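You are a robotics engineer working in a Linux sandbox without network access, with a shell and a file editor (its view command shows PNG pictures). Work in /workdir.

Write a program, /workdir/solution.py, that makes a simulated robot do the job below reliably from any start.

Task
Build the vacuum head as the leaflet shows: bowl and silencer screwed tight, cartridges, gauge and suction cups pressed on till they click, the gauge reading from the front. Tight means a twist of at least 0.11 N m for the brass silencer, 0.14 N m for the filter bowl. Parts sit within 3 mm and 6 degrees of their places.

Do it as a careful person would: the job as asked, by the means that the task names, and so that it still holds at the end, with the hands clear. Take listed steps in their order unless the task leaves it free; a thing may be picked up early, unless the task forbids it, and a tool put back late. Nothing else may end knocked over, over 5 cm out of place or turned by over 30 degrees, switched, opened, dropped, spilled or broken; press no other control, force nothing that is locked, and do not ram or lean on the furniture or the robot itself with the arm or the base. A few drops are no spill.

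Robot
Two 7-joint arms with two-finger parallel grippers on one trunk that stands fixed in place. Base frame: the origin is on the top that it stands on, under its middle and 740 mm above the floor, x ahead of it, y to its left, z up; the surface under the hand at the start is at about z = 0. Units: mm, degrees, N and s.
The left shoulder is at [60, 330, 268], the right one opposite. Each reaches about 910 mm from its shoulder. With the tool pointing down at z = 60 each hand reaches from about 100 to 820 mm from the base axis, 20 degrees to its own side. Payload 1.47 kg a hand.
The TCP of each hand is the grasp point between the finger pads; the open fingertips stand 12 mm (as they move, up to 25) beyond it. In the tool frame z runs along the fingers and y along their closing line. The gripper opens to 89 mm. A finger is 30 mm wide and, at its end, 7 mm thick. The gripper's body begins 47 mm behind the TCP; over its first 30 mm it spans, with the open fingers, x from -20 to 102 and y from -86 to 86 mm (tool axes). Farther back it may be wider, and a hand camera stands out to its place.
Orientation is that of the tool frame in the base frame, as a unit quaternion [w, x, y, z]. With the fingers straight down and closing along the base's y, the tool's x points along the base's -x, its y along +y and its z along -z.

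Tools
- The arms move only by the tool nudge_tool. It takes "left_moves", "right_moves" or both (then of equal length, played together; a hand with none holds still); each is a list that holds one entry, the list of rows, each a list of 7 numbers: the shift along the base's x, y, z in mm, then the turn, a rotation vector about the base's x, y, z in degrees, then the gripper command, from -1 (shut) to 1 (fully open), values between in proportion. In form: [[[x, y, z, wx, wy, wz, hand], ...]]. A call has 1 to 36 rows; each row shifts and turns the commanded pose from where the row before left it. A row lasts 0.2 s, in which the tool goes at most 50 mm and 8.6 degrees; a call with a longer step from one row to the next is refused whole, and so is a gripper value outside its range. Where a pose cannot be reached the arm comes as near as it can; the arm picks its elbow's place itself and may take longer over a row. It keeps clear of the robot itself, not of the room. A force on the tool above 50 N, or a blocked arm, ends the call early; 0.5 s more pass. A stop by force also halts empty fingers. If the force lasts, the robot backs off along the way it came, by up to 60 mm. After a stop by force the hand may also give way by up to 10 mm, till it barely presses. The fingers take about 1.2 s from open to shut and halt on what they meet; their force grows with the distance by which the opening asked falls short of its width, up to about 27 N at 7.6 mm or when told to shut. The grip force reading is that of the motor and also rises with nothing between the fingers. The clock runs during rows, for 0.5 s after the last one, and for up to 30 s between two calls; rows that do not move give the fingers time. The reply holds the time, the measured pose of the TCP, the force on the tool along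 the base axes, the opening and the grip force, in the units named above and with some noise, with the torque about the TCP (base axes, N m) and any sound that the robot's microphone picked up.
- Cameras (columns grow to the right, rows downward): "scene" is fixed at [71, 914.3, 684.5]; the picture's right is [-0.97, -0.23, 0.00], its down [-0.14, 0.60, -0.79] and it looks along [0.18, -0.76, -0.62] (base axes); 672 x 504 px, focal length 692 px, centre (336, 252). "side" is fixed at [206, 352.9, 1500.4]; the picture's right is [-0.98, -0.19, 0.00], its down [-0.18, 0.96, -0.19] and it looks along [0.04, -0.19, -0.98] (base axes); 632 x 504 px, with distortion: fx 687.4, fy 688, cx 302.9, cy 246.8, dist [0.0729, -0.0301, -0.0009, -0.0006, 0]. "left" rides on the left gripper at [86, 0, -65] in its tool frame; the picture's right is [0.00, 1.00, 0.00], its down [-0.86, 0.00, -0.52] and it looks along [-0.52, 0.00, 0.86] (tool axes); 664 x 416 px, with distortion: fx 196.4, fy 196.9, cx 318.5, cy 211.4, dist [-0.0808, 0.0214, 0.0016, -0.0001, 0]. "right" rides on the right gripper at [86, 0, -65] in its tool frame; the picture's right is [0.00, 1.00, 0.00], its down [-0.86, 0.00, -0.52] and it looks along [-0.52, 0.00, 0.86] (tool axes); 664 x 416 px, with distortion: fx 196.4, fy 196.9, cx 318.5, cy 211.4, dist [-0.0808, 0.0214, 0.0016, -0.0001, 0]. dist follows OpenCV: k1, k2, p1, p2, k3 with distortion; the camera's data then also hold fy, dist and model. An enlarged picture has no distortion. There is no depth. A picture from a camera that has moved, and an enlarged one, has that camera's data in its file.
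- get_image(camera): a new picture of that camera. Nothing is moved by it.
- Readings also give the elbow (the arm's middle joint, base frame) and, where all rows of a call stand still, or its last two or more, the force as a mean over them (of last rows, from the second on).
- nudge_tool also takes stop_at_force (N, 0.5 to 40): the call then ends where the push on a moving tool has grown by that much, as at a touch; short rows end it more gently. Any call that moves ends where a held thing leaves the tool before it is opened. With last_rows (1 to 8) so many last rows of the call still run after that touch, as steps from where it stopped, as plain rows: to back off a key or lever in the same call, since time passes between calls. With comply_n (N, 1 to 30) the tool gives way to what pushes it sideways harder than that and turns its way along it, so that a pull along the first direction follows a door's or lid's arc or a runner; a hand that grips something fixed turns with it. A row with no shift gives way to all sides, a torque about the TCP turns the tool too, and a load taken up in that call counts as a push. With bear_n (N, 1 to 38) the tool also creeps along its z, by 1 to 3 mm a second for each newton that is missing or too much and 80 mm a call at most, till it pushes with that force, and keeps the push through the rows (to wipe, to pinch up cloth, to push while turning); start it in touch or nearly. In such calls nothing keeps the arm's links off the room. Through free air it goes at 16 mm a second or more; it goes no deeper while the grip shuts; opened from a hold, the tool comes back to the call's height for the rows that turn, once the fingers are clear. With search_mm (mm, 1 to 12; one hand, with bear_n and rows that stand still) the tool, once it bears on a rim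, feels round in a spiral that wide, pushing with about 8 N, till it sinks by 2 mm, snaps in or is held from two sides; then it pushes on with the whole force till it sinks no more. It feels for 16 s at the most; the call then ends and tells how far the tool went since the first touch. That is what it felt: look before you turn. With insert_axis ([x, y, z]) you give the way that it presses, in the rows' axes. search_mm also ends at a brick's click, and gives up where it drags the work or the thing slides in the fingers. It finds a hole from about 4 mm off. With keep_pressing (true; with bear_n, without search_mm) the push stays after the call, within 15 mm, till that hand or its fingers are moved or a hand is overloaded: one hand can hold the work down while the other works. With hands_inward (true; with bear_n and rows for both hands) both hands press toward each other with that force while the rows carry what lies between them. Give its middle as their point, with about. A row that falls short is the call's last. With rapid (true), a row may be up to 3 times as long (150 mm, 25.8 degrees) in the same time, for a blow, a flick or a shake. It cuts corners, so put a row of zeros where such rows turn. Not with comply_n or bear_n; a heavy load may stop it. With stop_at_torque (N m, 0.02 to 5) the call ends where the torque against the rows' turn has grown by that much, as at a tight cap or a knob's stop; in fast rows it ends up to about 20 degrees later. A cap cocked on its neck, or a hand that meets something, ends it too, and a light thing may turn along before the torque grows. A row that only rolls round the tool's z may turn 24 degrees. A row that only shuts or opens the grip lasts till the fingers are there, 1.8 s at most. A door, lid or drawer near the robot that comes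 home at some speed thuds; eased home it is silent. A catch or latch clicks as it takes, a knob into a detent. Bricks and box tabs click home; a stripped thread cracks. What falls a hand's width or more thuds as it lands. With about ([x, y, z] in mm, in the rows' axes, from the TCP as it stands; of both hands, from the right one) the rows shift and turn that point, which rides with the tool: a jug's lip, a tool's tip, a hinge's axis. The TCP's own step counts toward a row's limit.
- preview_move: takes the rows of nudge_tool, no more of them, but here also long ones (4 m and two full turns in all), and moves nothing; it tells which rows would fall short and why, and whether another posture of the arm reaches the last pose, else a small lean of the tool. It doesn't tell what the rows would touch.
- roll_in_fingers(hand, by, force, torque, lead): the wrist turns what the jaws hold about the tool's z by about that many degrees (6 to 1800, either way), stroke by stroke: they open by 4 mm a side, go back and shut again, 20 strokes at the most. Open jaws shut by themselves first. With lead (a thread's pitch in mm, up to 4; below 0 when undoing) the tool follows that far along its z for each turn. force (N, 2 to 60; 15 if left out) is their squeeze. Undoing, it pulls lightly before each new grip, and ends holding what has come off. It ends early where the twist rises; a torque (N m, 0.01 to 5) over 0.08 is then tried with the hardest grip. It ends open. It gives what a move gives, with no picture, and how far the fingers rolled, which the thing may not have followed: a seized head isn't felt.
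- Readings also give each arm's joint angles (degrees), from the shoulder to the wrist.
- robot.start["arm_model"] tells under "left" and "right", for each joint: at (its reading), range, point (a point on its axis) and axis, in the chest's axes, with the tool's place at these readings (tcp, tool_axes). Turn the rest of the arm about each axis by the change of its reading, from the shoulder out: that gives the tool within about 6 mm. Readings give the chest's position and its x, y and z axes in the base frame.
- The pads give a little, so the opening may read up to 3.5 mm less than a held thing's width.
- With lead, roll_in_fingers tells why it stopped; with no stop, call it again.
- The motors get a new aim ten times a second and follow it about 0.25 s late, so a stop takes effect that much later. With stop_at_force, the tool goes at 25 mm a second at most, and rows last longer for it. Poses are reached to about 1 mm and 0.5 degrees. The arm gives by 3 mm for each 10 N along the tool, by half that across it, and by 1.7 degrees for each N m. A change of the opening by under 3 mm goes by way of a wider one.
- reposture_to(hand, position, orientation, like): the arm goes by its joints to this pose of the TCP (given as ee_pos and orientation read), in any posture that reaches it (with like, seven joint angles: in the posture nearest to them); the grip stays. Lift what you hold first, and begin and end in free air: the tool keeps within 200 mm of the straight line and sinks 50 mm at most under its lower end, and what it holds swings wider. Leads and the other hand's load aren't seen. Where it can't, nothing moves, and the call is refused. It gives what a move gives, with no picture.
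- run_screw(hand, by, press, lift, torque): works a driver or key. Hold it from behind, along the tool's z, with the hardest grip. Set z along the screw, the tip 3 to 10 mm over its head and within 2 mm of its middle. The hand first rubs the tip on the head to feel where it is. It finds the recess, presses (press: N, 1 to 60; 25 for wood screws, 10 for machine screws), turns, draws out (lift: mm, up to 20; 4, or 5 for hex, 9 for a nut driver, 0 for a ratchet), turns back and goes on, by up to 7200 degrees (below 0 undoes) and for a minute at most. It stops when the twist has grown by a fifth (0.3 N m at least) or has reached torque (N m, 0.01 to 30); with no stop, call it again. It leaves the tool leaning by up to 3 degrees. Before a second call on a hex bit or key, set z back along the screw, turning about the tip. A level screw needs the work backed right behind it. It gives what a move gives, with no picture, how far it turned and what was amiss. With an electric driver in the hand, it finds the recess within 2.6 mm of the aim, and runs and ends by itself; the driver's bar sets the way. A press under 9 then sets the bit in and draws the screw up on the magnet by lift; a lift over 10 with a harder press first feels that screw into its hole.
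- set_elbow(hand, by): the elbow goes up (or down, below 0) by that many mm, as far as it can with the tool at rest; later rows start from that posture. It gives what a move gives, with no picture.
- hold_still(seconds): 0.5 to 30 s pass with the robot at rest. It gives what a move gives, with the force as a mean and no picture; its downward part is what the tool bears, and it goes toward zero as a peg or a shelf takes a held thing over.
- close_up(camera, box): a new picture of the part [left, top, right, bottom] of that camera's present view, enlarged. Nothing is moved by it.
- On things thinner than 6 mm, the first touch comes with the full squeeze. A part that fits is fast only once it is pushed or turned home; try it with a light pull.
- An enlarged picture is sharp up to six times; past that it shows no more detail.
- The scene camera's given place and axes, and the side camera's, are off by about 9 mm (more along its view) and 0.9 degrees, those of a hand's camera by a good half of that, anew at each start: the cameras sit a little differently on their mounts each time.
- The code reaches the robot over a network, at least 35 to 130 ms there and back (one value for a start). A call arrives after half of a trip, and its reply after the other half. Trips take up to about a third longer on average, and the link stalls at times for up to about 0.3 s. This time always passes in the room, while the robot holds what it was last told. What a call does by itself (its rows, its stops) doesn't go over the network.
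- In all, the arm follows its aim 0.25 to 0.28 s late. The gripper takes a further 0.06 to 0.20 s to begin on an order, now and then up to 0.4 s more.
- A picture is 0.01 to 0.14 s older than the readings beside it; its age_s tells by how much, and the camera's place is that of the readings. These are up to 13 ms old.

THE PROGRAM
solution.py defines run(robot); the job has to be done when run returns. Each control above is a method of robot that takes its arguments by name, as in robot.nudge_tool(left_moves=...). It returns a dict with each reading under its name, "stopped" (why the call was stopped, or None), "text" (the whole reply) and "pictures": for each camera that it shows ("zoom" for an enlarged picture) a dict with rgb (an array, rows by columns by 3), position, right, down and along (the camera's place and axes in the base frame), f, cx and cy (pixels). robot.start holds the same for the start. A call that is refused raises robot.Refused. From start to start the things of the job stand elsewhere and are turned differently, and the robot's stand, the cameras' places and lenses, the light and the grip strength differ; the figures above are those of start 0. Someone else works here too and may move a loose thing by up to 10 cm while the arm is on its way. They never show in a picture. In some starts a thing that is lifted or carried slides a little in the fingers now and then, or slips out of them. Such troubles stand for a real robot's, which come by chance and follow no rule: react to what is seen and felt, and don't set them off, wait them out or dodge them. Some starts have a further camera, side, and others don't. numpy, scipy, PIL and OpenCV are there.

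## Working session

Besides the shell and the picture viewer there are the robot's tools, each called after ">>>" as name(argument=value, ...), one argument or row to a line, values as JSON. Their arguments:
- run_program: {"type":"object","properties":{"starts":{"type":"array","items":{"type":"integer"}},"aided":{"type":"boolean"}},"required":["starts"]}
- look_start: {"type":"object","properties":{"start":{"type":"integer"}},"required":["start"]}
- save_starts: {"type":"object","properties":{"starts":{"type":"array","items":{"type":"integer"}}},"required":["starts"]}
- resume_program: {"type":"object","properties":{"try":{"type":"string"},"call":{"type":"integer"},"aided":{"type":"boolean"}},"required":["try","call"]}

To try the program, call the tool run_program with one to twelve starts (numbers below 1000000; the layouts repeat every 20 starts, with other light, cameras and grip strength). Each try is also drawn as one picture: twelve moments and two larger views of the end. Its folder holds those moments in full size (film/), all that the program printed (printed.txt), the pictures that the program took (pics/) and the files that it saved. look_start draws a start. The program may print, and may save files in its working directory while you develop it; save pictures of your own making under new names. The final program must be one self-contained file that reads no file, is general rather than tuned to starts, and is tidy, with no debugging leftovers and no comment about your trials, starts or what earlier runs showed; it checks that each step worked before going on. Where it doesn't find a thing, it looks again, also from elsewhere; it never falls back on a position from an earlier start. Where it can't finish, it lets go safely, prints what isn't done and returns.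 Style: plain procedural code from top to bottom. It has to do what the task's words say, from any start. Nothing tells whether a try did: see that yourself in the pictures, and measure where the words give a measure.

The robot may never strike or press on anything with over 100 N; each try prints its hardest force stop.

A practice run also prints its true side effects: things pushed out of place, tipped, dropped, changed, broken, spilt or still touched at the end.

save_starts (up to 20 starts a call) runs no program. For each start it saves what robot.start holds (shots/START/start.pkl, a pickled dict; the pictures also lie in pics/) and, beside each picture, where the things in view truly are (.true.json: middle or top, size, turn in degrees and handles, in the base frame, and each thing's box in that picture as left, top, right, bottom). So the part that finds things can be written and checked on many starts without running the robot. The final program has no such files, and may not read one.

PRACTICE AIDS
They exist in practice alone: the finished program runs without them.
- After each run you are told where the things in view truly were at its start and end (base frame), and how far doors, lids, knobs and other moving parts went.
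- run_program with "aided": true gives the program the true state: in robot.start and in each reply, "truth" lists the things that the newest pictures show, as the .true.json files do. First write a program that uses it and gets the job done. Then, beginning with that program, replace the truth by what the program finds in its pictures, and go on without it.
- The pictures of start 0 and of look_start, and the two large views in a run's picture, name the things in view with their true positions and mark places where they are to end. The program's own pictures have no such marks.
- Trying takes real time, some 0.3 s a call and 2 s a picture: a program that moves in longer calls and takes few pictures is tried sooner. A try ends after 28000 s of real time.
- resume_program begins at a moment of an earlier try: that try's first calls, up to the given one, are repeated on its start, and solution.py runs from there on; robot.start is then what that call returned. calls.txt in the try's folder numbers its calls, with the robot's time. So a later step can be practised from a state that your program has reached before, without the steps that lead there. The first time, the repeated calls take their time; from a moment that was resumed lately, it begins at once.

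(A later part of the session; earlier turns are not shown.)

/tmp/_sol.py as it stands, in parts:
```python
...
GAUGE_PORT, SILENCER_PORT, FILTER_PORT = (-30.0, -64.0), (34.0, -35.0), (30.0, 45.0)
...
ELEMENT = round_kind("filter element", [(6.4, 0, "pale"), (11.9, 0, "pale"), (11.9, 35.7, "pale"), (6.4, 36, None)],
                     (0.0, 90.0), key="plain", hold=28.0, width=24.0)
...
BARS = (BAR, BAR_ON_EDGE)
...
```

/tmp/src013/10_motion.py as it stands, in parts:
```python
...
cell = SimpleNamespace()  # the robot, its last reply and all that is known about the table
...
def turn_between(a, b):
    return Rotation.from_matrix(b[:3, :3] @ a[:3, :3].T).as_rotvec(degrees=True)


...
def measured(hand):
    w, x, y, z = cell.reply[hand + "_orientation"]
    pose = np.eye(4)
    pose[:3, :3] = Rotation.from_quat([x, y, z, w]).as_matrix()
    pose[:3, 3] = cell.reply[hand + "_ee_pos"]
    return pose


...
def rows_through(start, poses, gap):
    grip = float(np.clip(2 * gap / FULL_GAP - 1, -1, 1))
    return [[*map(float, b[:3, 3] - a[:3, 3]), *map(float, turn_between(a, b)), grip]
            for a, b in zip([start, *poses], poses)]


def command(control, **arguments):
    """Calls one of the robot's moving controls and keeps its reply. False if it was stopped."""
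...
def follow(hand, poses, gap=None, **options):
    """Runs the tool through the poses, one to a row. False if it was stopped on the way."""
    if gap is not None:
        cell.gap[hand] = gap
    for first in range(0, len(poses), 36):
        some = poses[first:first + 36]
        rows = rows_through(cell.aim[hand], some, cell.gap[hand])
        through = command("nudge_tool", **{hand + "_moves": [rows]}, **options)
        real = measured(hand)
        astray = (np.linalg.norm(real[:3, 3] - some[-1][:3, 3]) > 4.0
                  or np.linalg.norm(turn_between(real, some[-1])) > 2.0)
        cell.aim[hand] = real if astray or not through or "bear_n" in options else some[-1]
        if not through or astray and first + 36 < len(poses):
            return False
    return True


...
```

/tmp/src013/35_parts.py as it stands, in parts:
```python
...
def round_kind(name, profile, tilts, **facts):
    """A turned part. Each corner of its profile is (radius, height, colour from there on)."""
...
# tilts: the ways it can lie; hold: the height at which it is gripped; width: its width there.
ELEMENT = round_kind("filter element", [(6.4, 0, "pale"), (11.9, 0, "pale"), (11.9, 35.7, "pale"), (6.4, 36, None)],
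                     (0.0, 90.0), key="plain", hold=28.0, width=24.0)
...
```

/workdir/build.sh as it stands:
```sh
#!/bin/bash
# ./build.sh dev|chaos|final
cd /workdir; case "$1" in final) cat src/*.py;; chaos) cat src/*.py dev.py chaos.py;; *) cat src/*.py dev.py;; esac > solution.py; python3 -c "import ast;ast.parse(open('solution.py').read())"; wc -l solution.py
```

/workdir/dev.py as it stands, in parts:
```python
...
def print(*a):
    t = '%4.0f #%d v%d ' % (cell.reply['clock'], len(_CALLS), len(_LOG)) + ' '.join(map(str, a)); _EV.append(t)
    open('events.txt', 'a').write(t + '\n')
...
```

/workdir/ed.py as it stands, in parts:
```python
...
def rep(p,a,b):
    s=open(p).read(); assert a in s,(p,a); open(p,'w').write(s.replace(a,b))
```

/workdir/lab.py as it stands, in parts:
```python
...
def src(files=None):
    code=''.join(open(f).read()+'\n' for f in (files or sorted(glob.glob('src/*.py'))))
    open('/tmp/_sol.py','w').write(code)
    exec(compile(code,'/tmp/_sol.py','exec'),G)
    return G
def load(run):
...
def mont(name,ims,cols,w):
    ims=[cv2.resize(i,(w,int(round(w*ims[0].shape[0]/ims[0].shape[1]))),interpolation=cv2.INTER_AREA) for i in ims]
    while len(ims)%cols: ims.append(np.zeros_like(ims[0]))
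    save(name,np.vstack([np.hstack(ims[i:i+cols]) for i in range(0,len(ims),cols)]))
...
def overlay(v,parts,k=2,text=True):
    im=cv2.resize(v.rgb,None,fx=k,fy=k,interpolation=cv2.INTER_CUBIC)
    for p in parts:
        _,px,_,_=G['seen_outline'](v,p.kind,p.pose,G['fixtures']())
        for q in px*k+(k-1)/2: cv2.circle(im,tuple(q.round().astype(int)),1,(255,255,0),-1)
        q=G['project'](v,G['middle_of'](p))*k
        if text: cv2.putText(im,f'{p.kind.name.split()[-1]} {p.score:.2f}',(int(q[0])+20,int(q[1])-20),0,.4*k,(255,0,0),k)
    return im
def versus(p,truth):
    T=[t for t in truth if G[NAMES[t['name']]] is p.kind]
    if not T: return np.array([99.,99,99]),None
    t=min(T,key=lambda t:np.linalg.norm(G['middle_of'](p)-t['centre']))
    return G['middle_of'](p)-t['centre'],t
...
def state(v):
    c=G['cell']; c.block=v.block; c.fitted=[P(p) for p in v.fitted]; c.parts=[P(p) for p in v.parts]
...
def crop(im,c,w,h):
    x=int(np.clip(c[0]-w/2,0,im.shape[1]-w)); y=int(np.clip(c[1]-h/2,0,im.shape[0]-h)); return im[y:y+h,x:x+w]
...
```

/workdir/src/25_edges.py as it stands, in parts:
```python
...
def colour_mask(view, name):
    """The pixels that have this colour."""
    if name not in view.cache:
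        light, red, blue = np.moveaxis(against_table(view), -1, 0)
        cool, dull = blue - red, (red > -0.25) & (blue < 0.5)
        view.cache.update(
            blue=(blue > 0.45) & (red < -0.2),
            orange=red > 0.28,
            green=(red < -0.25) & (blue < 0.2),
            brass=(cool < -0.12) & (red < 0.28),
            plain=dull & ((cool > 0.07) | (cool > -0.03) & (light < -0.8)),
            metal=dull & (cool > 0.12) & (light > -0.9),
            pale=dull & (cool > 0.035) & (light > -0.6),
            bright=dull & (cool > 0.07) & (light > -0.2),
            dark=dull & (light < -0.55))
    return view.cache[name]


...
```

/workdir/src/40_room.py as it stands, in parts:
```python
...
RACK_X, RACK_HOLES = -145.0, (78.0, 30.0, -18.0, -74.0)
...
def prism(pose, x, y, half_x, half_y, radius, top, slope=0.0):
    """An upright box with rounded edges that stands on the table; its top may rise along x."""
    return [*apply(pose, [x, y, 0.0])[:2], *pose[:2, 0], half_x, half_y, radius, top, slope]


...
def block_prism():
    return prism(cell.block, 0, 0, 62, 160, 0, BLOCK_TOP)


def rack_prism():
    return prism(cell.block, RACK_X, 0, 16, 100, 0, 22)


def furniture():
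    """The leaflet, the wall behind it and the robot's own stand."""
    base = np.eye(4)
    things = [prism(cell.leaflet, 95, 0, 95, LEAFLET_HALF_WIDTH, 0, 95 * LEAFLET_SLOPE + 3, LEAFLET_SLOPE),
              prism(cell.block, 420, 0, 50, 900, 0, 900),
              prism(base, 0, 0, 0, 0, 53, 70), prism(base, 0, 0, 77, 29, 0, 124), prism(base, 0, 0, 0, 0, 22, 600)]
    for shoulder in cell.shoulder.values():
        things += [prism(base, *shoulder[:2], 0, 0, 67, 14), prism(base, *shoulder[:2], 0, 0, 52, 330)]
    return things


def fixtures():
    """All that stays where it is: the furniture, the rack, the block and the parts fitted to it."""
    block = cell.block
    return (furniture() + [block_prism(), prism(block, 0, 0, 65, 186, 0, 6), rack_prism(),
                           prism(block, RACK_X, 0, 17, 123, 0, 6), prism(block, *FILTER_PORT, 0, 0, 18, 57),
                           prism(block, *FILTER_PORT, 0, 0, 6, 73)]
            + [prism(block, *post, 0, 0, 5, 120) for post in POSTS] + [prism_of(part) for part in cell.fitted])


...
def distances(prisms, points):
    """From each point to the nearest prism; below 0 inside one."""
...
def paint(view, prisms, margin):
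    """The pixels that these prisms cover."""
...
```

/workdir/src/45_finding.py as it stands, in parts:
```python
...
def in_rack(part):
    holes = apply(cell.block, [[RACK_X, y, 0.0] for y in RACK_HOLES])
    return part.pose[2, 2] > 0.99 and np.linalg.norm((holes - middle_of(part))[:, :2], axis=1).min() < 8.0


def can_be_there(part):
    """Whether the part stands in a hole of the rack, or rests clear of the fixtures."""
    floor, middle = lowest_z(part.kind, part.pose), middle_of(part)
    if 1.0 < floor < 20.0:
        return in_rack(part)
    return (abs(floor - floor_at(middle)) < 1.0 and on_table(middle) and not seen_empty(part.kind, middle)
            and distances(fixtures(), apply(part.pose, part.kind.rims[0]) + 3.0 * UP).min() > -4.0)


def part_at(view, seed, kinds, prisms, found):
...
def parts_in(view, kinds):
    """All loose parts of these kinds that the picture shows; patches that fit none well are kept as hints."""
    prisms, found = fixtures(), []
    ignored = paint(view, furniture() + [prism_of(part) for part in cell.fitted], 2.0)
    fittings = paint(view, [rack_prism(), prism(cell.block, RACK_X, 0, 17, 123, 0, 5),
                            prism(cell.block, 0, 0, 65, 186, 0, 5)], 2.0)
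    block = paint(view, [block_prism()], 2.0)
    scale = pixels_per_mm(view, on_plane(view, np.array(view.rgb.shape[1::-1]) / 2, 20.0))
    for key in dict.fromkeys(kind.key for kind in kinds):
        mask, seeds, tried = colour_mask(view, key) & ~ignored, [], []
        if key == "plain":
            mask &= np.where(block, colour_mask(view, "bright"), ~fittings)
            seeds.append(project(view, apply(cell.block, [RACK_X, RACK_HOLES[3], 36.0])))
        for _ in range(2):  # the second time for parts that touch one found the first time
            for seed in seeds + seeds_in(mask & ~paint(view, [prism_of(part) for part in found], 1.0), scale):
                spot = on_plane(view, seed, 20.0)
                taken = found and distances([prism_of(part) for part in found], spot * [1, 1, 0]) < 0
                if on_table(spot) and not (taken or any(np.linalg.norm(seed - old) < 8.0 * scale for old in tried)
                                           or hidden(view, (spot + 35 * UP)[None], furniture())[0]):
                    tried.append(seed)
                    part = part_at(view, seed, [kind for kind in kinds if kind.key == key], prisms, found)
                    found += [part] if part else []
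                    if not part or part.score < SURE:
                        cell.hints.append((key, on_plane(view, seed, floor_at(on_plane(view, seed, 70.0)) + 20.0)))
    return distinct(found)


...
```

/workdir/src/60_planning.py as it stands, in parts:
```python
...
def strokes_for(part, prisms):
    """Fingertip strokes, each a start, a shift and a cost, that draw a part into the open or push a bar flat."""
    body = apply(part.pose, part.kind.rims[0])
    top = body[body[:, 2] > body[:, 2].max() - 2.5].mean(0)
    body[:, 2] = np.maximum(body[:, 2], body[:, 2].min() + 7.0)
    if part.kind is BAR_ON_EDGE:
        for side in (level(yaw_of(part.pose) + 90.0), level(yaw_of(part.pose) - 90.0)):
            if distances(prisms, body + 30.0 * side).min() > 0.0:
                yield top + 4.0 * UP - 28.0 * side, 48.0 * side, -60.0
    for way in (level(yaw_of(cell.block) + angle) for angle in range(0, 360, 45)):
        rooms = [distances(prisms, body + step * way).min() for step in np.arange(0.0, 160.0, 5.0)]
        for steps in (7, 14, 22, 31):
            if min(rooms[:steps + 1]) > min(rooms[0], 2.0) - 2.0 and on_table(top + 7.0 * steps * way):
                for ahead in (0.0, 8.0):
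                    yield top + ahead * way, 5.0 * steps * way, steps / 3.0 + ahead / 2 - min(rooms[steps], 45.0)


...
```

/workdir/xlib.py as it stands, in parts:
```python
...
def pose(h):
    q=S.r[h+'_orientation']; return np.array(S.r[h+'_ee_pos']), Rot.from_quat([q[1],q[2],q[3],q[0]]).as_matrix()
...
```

```bash
cd /workdir && cat > /tmp/a.py <<'E'
from ed import rep
rep('src/20_camera.py','''            bright=dull''','''            shaded=dull & ((cool > 0.035) | (cool > -0.035) & (light < -0.08)) & (light > -0.6),
            bright=dull''')
rep('src/35_parts.py','''ELEMENT = round_kind("filter element", [(6.4, 0, "pale"), (11.9, 0, "pale"), (11.9, 35.7, "pale"), (6.4, 36, None)],''',
'''ELEMENT = round_kind("filter element", [(6.4, 0, "pale"), (11.9, 0, "shaded"), (11.9, 35.7, "pale"), (6.4, 36, None)],''')
rep('src/10_motion.py','''    for first in range(0, len(poses), 36):
        some = poses[first:first + 36]
        rows = rows_through(cell.aim[hand], some, cell.gap[hand])
        through = command("nudge_tool", **{hand + "_moves": [rows]}, **options)
        real = measured(hand)
        astray = (np.linalg.norm(real[:3, 3] - some[-1][:3, 3]) > 4.0
                  or np.linalg.norm(turn_between(real, some[-1])) > 2.0)
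        cell.aim[hand] = real if astray or not through or "bear_n" in options else some[-1]
        if not through or astray and first + 36 < len(poses):
            return False
    return True
''','''    for first in range(0, len(poses), 35):
        some = poses[max(first - 1, 0):first + 35]
        rows = rows_through(cell.aim[hand], some, cell.gap[hand])
        through = command("nudge_tool", **{hand + "_moves": [rows]}, **options)
        real = measured(hand)
        astray = max(np.linalg.norm((real - some[-1])[:3, 3]) / 4.0, np.linalg.norm(turn_between(real, some[-1])) / 2.0)
        cell.aim[hand] = real if astray > 1.0 or not through or "bear_n" in options else some[-1]
        if not through or astray > 3.0 and first + 35 < len(poses):
            return False
    return True
''')
E
cp -r src /tmp/src014; python3 - < /tmp/a.py
cat > /tmp/det.py <<'E'
import lab, numpy as np, glob, sys, time
G=lab.src(sorted(glob.glob(SRC+'/*.py'))); E=G['ELEMENT']
fp=[];miss=0;n=0;sc=[]
for r in sorted(glob.glob('runs/014_*'))+sorted(glob.glob('runs/012_*'))[:6]:
    V,d=lab.load(r[5:])
    for v in V[:13]:
        if not v.tag.startswith(('look_down','overview')): continue
        lab.state(v); G['cell'].block=v.block; G['cell'].hints=[]
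        found=G['parts_in'](v,[k for k in G['KINDS'] if k.key=='plain'])
        for p in found:
            e,t=lab.versus(p,v.truth)
            if np.linalg.norm(e)>6: fp.append((r[5:],v.index,p.kind.name,round(p.score,2),round(G['tilt_of'](p.pose))))
            elif p.kind is E: sc.append(p.score)
            n+=1
print(SRC,n,'element',len(sc),np.percentile(sc,[0,10,50]),'false',len(fp),fp[:12])
E
(echo "SRC='/tmp/src014'"; cat /tmp/det.py) > /tmp/d1.py; (echo "SRC='src'"; cat /tmp/det.py) | sed "s#^G=lab.src#import time; time.sleep(3)\nG=lab.src#" > /tmp/d2.py; (timeout 560 python3 - < /tmp/d1.py &  timeout 560 python3 - < /tmp/d2.py; wait)
```

```text
/tmp/src014 249 element 50 [0.5  0.57 0.66] false 42 [('014_start300', 10, 'filter element', np.float64(0.44), 90), ('014_start301', 5, 'tie bar', np.float64(0.43), 0), ('014_start301', 10, 'filter element', np.float64(0.59), 90), ('014_start301', 11, 'tie bar', np.float64(0.41), 0), ('014_start302', 10, 'filter element', np.float64(0.57), 90), ('014_start304', 10, 'filter element', np.float64(0.41), 90), ('014_start305', 4, 'filter element', np.float64(0.48), 0), ('014_start305', 5, 'tie bar', np.float64(0.47), 0), ('014_start305', 10, 'filter element', np.float64(0.58), 90), ('014_start305', 10, 'filter element', np.float64(0.44), 90), ('014_start305', 12, 'filter element', np.float64(0.58), 90), ('014_start306', 5, 'tie bar', np.float64(0.45), 0)]
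src 249 element 50 [0.5  0.57 0.66] false 42 [('014_start300', 10, 'filter element', np.float64(0.44), 90), ('014_start301', 5, 'tie bar', np.float64(0.43), 0), ('014_start301', 10, 'filter element', np.float64(0.59), 90), ('014_start301', 11, 'tie bar', np.float64(0.41), 0), ('014_start302', 10, 'filter element', np.float64(0.57), 90), ('014_start304', 10, 'filter element', np.float64(0.41), 90), ('014_start305', 4, 'filter element', np.float64(0.48), 0), ('014_start305', 5, 'tie bar', np.float64(0.47), 0), ('014_start305', 10, 'filter element', np.float64(0.58), 90), ('014_start305', 10, 'filter element', np.float64(0.44), 90), ('014_start305', 12, 'filter element', np.float64(0.58), 90), ('014_start306', 5, 'tie bar', np.float64(0.45), 0)]Traceback (most recent call last):
  File "<stdin>", line 2, in <module>
  File "/workdir/ed.py", line 5, in rep
    s=open(p).read(); assert a in s,(p,a); open(p,'w').write(s.replace(a,b))
                             ^^^^^^
AssertionError: ('src/20_camera.py', '            bright=dull')
```

```bash
cd /workdir && diff -r src /tmp/src014 && sed -i "s#src/20_camera.py#src/25_edges.py#" /tmp/a.py && head -3 /tmp/a.py && python3 - < /tmp/a.py && diff -r src /tmp/src014 | grep -c '^[<>]' && awk 'length>120{print FILENAME":"FNR}' src/*.py
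sed -i "s/round(p.score,2)/float(round(p.score,2))/; s/fp\[:12\])/[f for f in fp if f[3]>.5], collections.Counter(f[2] for f in fp))/; s/^import lab,/import collections, lab,/" /tmp/det.py
(echo "SRC='/tmp/src014'"; cat /tmp/det.py) > /tmp/d1.py; (echo "SRC='src'"; cat /tmp/det.py) | sed "s#^G=lab.src#import time; time.sleep(3)\nG=lab.src#" > /tmp/d2.py; (timeout 560 python3 - < /tmp/d1.py &  timeout 560 python3 - < /tmp/d2.py; wait) | sed "s/_start/:/g; s/filter //g; s/'//g"
```

```text
from ed import rep
rep('src/25_edges.py','''            bright=dull''','''            shaded=dull & ((cool > 0.035) | (cool > -0.035) & (light < -0.08)) & (light > -0.6),
            bright=dull''')
14
/tmp/src014 249 element 50 [0.5  0.57 0.66] false 42 [(014:301, 10, element, 0.59, 90), (014:302, 10, element, 0.57, 90), (014:305, 10, element, 0.58, 90), (014:305, 12, element, 0.58, 90), (014:310, 10, element, 0.55, 90), (012:103, 10, element, 0.53, 90)] Counter({element: 26, tie bar: 16})
src 254 element 52 [0.44 0.61 0.69] false 45 [(014:301, 10, element, 0.59, 90), (014:302, 10, element, 0.57, 90), (014:310, 10, element, 0.55, 90), (012:103, 10, element, 0.53, 90)] Counter({element: 29, tie bar: 16})
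```

```bash
cd /workdir; cat > /tmp/a.py <<'E'
import lab, numpy as np
G=lab.src(); E=G['ELEMENT']; ims=[]
for r in ('014_start301','014_start302','014_start310','012_start103'):
    V,d=lab.load(r); v=V[10]; lab.state(v); G['cell'].hints=[]
    for p in G['parts_in'](v,[k for k in G['KINDS'] if k.key=='plain']):
        e,t=lab.versus(p,v.truth)
        if np.linalg.norm(e)>6 and p.score>.5:
            print(r,G['middle_of'](p),p.score)
            c=G['project'](v,G['middle_of'](p))*2
            ims.append(lab.crop(lab.overlay(v,[p],2,False),c,300,300))
lab.mont('/tmp/m.png',ims,4,250)
E
rm -f /tmp/m.png; python3 - < /tmp/a.py
```

```text
014_start301 [321.82 271.31  11.9 ] 0.5893173675680616
014_start302 [323.51 420.69  11.9 ] 0.5703072861439349
014_start310 [372.49 170.27  11.9 ] 0.5495366370422182
012_start103 [322.35 170.75  11.9 ] 0.5263061925618214
012_start103 [409.33 170.72  11.9 ] 0.503850755948736
```

View /tmp/m.png

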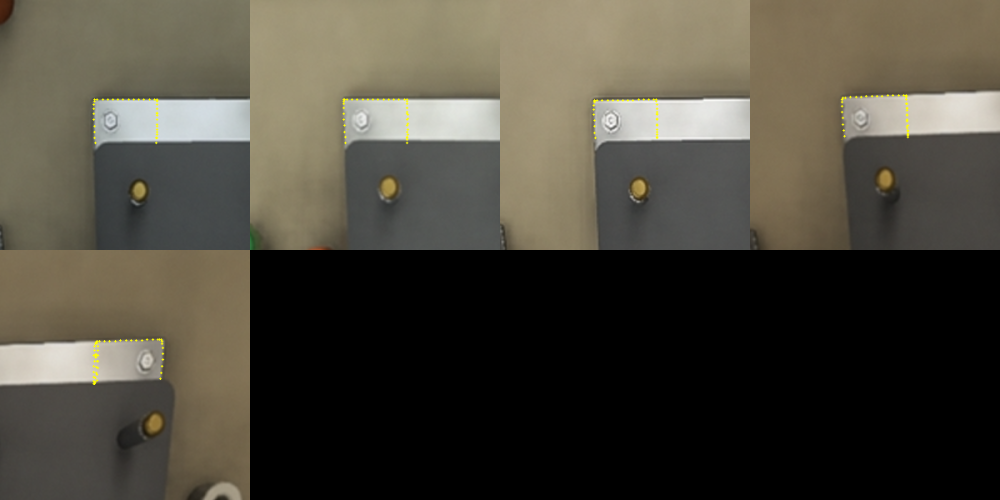

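```bash
cd /workdir && cat > /tmp/det.py <<'E'
import collections, lab, numpy as np, glob, sys, time
G=lab.src(sorted(glob.glob(SRC+'/*.py'))); E=G['ELEMENT']
fp=[];miss=0;n=0;sc=[]
for r in RUNS:
    V,d=lab.load(r[5:])
    for v in V[:13]:
        if not v.tag.startswith(('look_down','overview')): continue
        lab.state(v); G['cell'].block=v.block; G['cell'].hints=[]
        found=G['parts_in'](v,[k for k in G['KINDS'] if k.key=='plain'])
        for p in found:
            e,t=lab.versus(p,v.truth)
            m=G['middle_of'](p); near=min(v.truth,key=lambda t:np.linalg.norm(m-t['centre']))
            if np.linalg.norm(e)>6: fp.append('%s v%d %s %.2f t%d %s %s'%(r[-3:],v.index,p.kind.name[-3:]+'E'*(p.kind is G['BAR_ON_EDGE']),p.score,round(G['tilt_of'](p.pose)),(m-v.block[:3,3]).round().astype(int),near['name'][-5:] if np.linalg.norm(m-near['centre'])<35 else ''))
            elif p.kind is E: sc.append(p.score)
            n+=1
print(SRC,n,'element',len(sc),np.percentile(sc,[0,10,50]),'false',len(fp)); print(' | '.join(fp).replace('  ',' ').replace('  ',' '))
E
run2(){ (echo "import glob; SRC='src'; RUNS=sorted(glob.glob('runs/014_*'))[:9]"; cat /tmp/det.py) > /tmp/d1.py; (echo "import glob,time; time.sleep(3); SRC='src'; RUNS=sorted(glob.glob('runs/014_*'))[9:]+sorted(glob.glob('runs/012_*'))[:6]"; cat /tmp/det.py) > /tmp/d2.py; (timeout 560 python3 - < /tmp/d1.py &  timeout 560 python3 - < /tmp/d2.py; wait); }; run2; declare -f run2 > /tmp/run2.sh
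```

```text
src 122 element 26 [0.56 0.61 0.68] false 18
300 v10 ent 0.44 t90 [-45 174 12] | 301 v5 barE 0.43 t0 [ -8 -190 14] | 301 v10 ent 0.59 t90 [-45 171 12] | 301 v11 bar 0.41 t0 [-23 176 6] | 302 v10 ent 0.57 t90 [-45 171 12] | 304 v10 ent 0.41 t90 [-45 175 12] | 305 v4 ent 0.48 t0 [-30 -69 68] | 305 v4 ent 0.44 t90 [-144 -55 12] | 305 v5 barE 0.47 t0 [ 4 -189 14] | 305 v10 ent 0.45 t90 [-45 174 12] | 305 v10 ent 0.44 t90 [-146 -87 12] | 305 v12 ent 0.47 t90 [-47 171 12] | 306 v5 barE 0.45 t0 [ 7 -189 14] | 306 v10 ent 0.42 t90 [-144 -88 12] | 307 v4 barE 0.46 t0 [ 160 -176 14] | 308 v4 ent 0.46 t0 [-31 -69 68] | 308 v5 barE 0.43 t0 [ -8 -190 14] | 308 v5 barE 0.42 t0 [ 157 -165 14] 
src 132 element 26 [0.44 0.6  0.69] false 27
309 v4 ent 0.44 t90 [ -46 -173 12] | 309 v10 ent 0.43 t90 [-44 174 12] | 310 v5 barE 0.43 t0 [ 4 -188 14] | 310 v10 ent 0.55 t90 [-45 170 12] | 311 v5 barE 0.43 t0 [ -3 -189 14] | 311 v10 ent 0.45 t90 [-45 173 12] | 311 v10 ent 0.40 t90 [ 42 177 12] | 100 v5 barE 0.48 t0 [ -9 -191 14] | 100 v11 ent 0.41 t90 [-46 176 12] | 101 v4 ent 0.40 t0 [-28 -69 68] | 101 v10 bar 0.50 t0 [-251 -145 6] e bar | 101 v10 ent 0.50 t90 [-44 170 12] | 101 v10 ent 0.42 t0 [-30 -46 68] | 102 v4 ent 0.45 t0 [-27 -69 68] | 102 v5 barE 0.45 t0 [ -8 -189 14] | 102 v10 barE 0.41 t0 [ 3 174 14] | 103 v4 ent 0.46 t90 [ -44 -171 12] | 103 v10 ent 0.53 t90 [-46 171 12] | 103 v10 ent 0.50 t90 [ 41 171 12] | 103 v10 ent 0.40 t0 [-30 -45 68] | 104 v5 barE 0.44 t0 [ -7 -190 14] | 105 v4 ent 0.41 t0 [-30 -69 68] | 105 v5 barE 0.47 t0 [ 148 -175 14] | 105 v5 barE 0.41 t0 [ 5 -189 14] | 105 v5 ent 0.41 t90 [-144 -43 12] encer | 105 v10 ent 0.50 t90 [-45 173 12] | 105 v10 ent 0.42 t90 [ 41 176 12] 
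```

```bash
cd /workdir && cat > /tmp/a.py <<'E'
from ed import rep
rep('src/40_room.py','''def furniture():''','''def foot_plates():
    return [prism(cell.block, 0, 0, 65, 186, 0, 6), prism(cell.block, RACK_X, 0, 17, 123, 0, 6)]


def furniture():''')
rep('src/40_room.py','''    return (furniture() + [block_prism(), prism(block, 0, 0, 65, 186, 0, 6), rack_prism(),
                           prism(block, RACK_X, 0, 17, 123, 0, 6), prism(block, *FILTER_PORT, 0, 0, 18, 57),
                           prism(block, *FILTER_PORT, 0, 0, 6, 73)]
''','''    return (furniture() + foot_plates() + [block_prism(), rack_prism()]
            + [prism(block, *FILTER_PORT, 0, 0, 18, 57), prism(block, *FILTER_PORT, 0, 0, 6, 73)]
''')
rep('src/45_finding.py','''    fittings = paint(view, [rack_prism(), prism(cell.block, RACK_X, 0, 17, 123, 0, 5),
                            prism(cell.block, 0, 0, 65, 186, 0, 5)], 2.0)
    block = paint(view, [block_prism()], 2.0)
''','''    fittings, block = paint(view, [rack_prism()] + foot_plates(), 2.0), paint(view, [block_prism()], 2.0)
''')
rep('src/45_finding.py','''        return in_rack(part)
    return (abs(floor''','''        return in_rack(part)
    looks_like_a_plate = part.kind in BARS or part.kind is ELEMENT and part.pose[2, 2] < 0.99
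    if looks_like_a_plate and floor < 1.0 and distances(foot_plates(), middle * [1, 1, 0]) < 5.5:
        return False
    return (abs(floor''')
E
python3 - < /tmp/a.py && source /tmp/run2.sh && run2
```

```text
src 108 element 26 [0.56 0.61 0.68] false 4
305 v4 ent 0.48 t0 [-30 -69 68] | 307 v4 barE 0.46 t0 [ 160 -176 14] | 308 v4 ent 0.46 t0 [-31 -69 68] | 308 v5 barE 0.42 t0 [ 157 -165 14] 
src 112 element 26 [0.44 0.6  0.69] false 7
101 v4 ent 0.40 t0 [-28 -69 68] | 101 v10 bar 0.50 t0 [-251 -145 6] e bar | 101 v10 ent 0.42 t0 [-30 -46 68] | 102 v4 ent 0.45 t0 [-27 -69 68] | 103 v10 ent 0.40 t0 [-30 -45 68] | 105 v4 ent 0.41 t0 [-30 -69 68] | 105 v5 barE 0.47 t0 [ 148 -175 14] 
```

```bash
cd /workdir; grep -n "roll_in" runs/014_start302/calls.txt | cut -c1-170 | head; cat > solution.py <<'E'
import numpy as np
def run(robot):
    r=robot.start
    hand=min(("left","right"),key=lambda h:r[h+"_ee_pos"][2])
    def go(rows,**k): return robot.nudge_tool(**{hand+"_moves":[rows]},**k)
    still=lambda g:[0,0,0,0,0,0,g]
    g=2*r[hand+"_finger_gap"]/89-1
    r=go([still(g)]*6); t0=r[hand+"_wrist_torque"][2]
    go([still(-1)]); r=go([still(-1)]*6); out=[r[hand+"_wrist_torque"][2]-t0]
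    for k in range(16):
        r=go([[0,0,0,0,0,0.5 if k<10 else 2.0,-1]]+[still(-1)]*5); out.append(r[hand+"_wrist_torque"][2]-t0)
    print(hand,r[hand+"_finger_gap"],np.round(out,2))
E
```

```text
91:91 200.5 s roll_in_fingers
92:92 228.6 s roll_in_fingers
93:93 265.0 s roll_in_fingers
94:94 277.0 s roll_in_fingers
124:124 350.2 s roll_in_fingers
125:125 380.9 s roll_in_fingers
126:126 410.0 s roll_in_fingers
127:127 422.9 s roll_in_fingers
```

>>> resume_program(
  try="014_start302",
  call=127,
)

```text
start 302: the program ran to its end; ended at 458 s after 19 calls; force stops 0; side effects: vacuum bowl is still touched; picture: runs/015_start302/film.png
truly, at the start (base frame, mm): filter element middle [513.0, 576.0, 18.0], turned 149.0 degrees; orange buffer sleeve middle [473.0, 439.0, 20.0], turned -170.0 degrees; orange buffer sleeve middle [578.0, 595.0, 20.0], turned -140.0 degrees; orange buffer sleeve middle [286.0, 348.0, 20.0], turned 13.0 degrees; orange buffer sleeve middle [489.0, 375.0, 20.0], turned -154.0 degrees; tie bar middle [121.0, 548.0, 6.0], turned 31.0 degrees; tie bar middle [481.0, 192.0, 6.0], turned 17.0 degrees; ejector cartridge middle [240.0, 362.0, 26.0], turned -166.0 degrees; ejector cartridge middle [223.0, 280.0, 26.0], turned -90.0 degrees; brass silencer middle [223.0, 232.0, 34.0], turned -90.0 degrees; vacuum gauge middle [223.0, 176.0, 27.0], turned -90.0 degrees; filter bowl middle [448.0, 541.0, 22.0], turned 48.0 degrees; blue suction cup middle [223.0, 29.0, 21.0], turned -110.0 degrees; blue suction cup middle [270.0, -65.0, 21.0], turned -61.0 degrees; blue suction cup middle [385.0, 5.0, 21.0], turned -60.0 degrees; blue suction cup middle [565.0, -49.0, 21.0], turned -78.0 degrees
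truly, at the end (base frame, mm): filter element middle [398.0, 295.0, 68.0], turned 148.0 degrees; orange buffer sleeve middle [473.0, 439.0, 20.0], turned -170.0 degrees; orange buffer sleeve middle [578.0, 595.0, 20.0], turned -140.0 degrees; orange buffer sleeve middle [286.0, 348.0, 20.0], turned 13.0 degrees; orange buffer sleeve middle [489.0, 375.0, 20.0], turned -154.0 degrees; tie bar middle [121.0, 548.0, 6.0], turned 31.0 degrees; tie bar middle [481.0, 192.0, 6.0], turned 17.0 degrees; ejector cartridge middle [240.0, 362.0, 26.0], turned -166.0 degrees; ejector cartridge middle [223.0, 280.0, 26.0], turned -90.0 degrees; brass silencer middle [402.0, 215.0, 64.0], turned -88.0 degrees; vacuum gauge middle [223.0, 176.0, 27.0], turned -90.0 degrees; filter bowl middle [398.0, 295.0, 72.0], turned 68.0 degrees; blue suction cup middle [223.0, 29.0, 21.0], turned -110.0 degrees; blue suction cup middle [270.0, -65.0, 21.0], turned -61.0 degrees; blue suction cup middle [385.0, 5.0, 21.0], turned -60.0 degrees; blue suction cup middle [565.0, -49.0, 21.0], turned -78.0 degrees
left 40.6 [ 0.01 -0.17 -0.13 -0.21 -0.18 -0.15 -0.18 -0.2  -0.24 -0.2  -0.18 -0.21
 -0.18 -0.15 -0.12 -0.16 -0.11]
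```

>>> resume_program(
  try="014_start302",
  call=94,
)

```text
start 302: the program ran to its end; ended at 312 s after 19 calls; force stops 0; side effects: vacuum silencer is still touched; picture: runs/016_start302/film.png
truly, at the start (base frame, mm): filter element middle [513.0, 576.0, 18.0], turned 149.0 degrees; orange buffer sleeve middle [473.0, 439.0, 20.0], turned -170.0 degrees; orange buffer sleeve middle [578.0, 595.0, 20.0], turned -140.0 degrees; orange buffer sleeve middle [286.0, 348.0, 20.0], turned 13.0 degrees; orange buffer sleeve middle [489.0, 375.0, 20.0], turned -154.0 degrees; tie bar middle [121.0, 548.0, 6.0], turned 31.0 degrees; tie bar middle [481.0, 192.0, 6.0], turned 17.0 degrees; ejector cartridge middle [240.0, 362.0, 26.0], turned -166.0 degrees; ejector cartridge middle [223.0, 280.0, 26.0], turned -90.0 degrees; brass silencer middle [223.0, 232.0, 34.0], turned -90.0 degrees; vacuum gauge middle [223.0, 176.0, 27.0], turned -90.0 degrees; filter bowl middle [448.0, 541.0, 22.0], turned 48.0 degrees; blue suction cup middle [223.0, 29.0, 21.0], turned -110.0 degrees; blue suction cup middle [270.0, -65.0, 21.0], turned -61.0 degrees; blue suction cup middle [385.0, 5.0, 21.0], turned -60.0 degrees; blue suction cup middle [565.0, -49.0, 21.0], turned -78.0 degrees
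truly, at the end (base frame, mm): filter element middle [398.0, 295.0, 68.0], turned 148.0 degrees; orange buffer sleeve middle [473.0, 439.0, 20.0], turned -170.0 degrees; orange buffer sleeve middle [578.0, 595.0, 20.0], turned -140.0 degrees; orange buffer sleeve middle [286.0, 348.0, 20.0], turned 13.0 degrees; orange buffer sleeve middle [489.0, 375.0, 20.0], turned -154.0 degrees; tie bar middle [121.0, 548.0, 6.0], turned 31.0 degrees; tie bar middle [481.0, 192.0, 6.0], turned 17.0 degrees; ejector cartridge middle [240.0, 362.0, 26.0], turned -166.0 degrees; ejector cartridge middle [223.0, 280.0, 26.0], turned -90.0 degrees; brass silencer middle [402.0, 215.0, 64.0], turned -72.0 degrees; vacuum gauge middle [223.0, 176.0, 27.0], turned -90.0 degrees; filter bowl middle [448.0, 541.0, 22.0], turned 48.0 degrees; blue suction cup middle [223.0, 29.0, 21.0], turned -110.0 degrees; blue suction cup middle [270.0, -65.0, 21.0], turned -61.0 degrees; blue suction cup middle [385.0, 5.0, 21.0], turned -60.0 degrees; blue suction cup middle [565.0, -49.0, 21.0], turned -78.0 degrees
right 20.6 [-0.03 -0.17 -0.2  -0.18 -0.13 -0.14 -0.2  -0.21 -0.18 -0.19 -0.18 -0.13
 -0.17 -0.14 -0.12 -0.09 -0.1 ]
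```

```bash
cd /workdir; ./build.sh dev; cat > /tmp/a.py <<'E'
import pickle,glob,numpy as np
for name in ('brass silencer','filter bowl'):
  out=[]
  for r in sorted(glob.glob('runs/014_*')):
    V=pickle.load(open(r+'/views000.pkl','rb'))
    def T(v): return [t for t in v['truth'] or [] if t['name']==name]
    h=[v for v in V if v['holding'] and v['holding']['kind'] in name and v['tag'].startswith('check_grip')][-1]
    e=[v for v in V if v['tag'].startswith('seen_over') and v['clock']>h['clock']][0]
    k=[k for k in T(e)[0] if 'turn' in k or 'yaw' in k][0]
    out.append('%.0f(%.0f,z%.1f)'%((T(h)[0][k]-T(e)[0][k]+180)%360-180,T(e)[0][k],T(e)[0]['centre'][2]))
  print(name,' '.join(out))
E
python3 - < /tmp/a.py
```

```text
2132 solution.py
brass silencer -3(-87,z64.0) -4(-86,z64.0) -2(-88,z64.0) -6(-84,z64.0) -3(-87,z64.0) -7(-83,z64.0) -3(-87,z64.0) -8(-82,z64.0) -4(-86,z64.0) -2(-88,z64.0) -6(-84,z64.0) -3(-87,z64.0)
filter bowl 54(47,z72.0) -4(180,z72.0) -2(53,z72.0) -4(-109,z72.0) -1(-69,z72.0) -2(-60,z72.0) -3(-90,z72.0) -2(-39,z72.0) 33(-83,z72.0) -4(162,z72.0) -3(72,z72.0) -3(138,z72.0)
```

```bash
cd /workdir && sed -i 's/p=0.5,/p=0.36,/' chaos.py && ./build.sh chaos && cp -r src /tmp/src017
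```

```text
2159 solution.py
```

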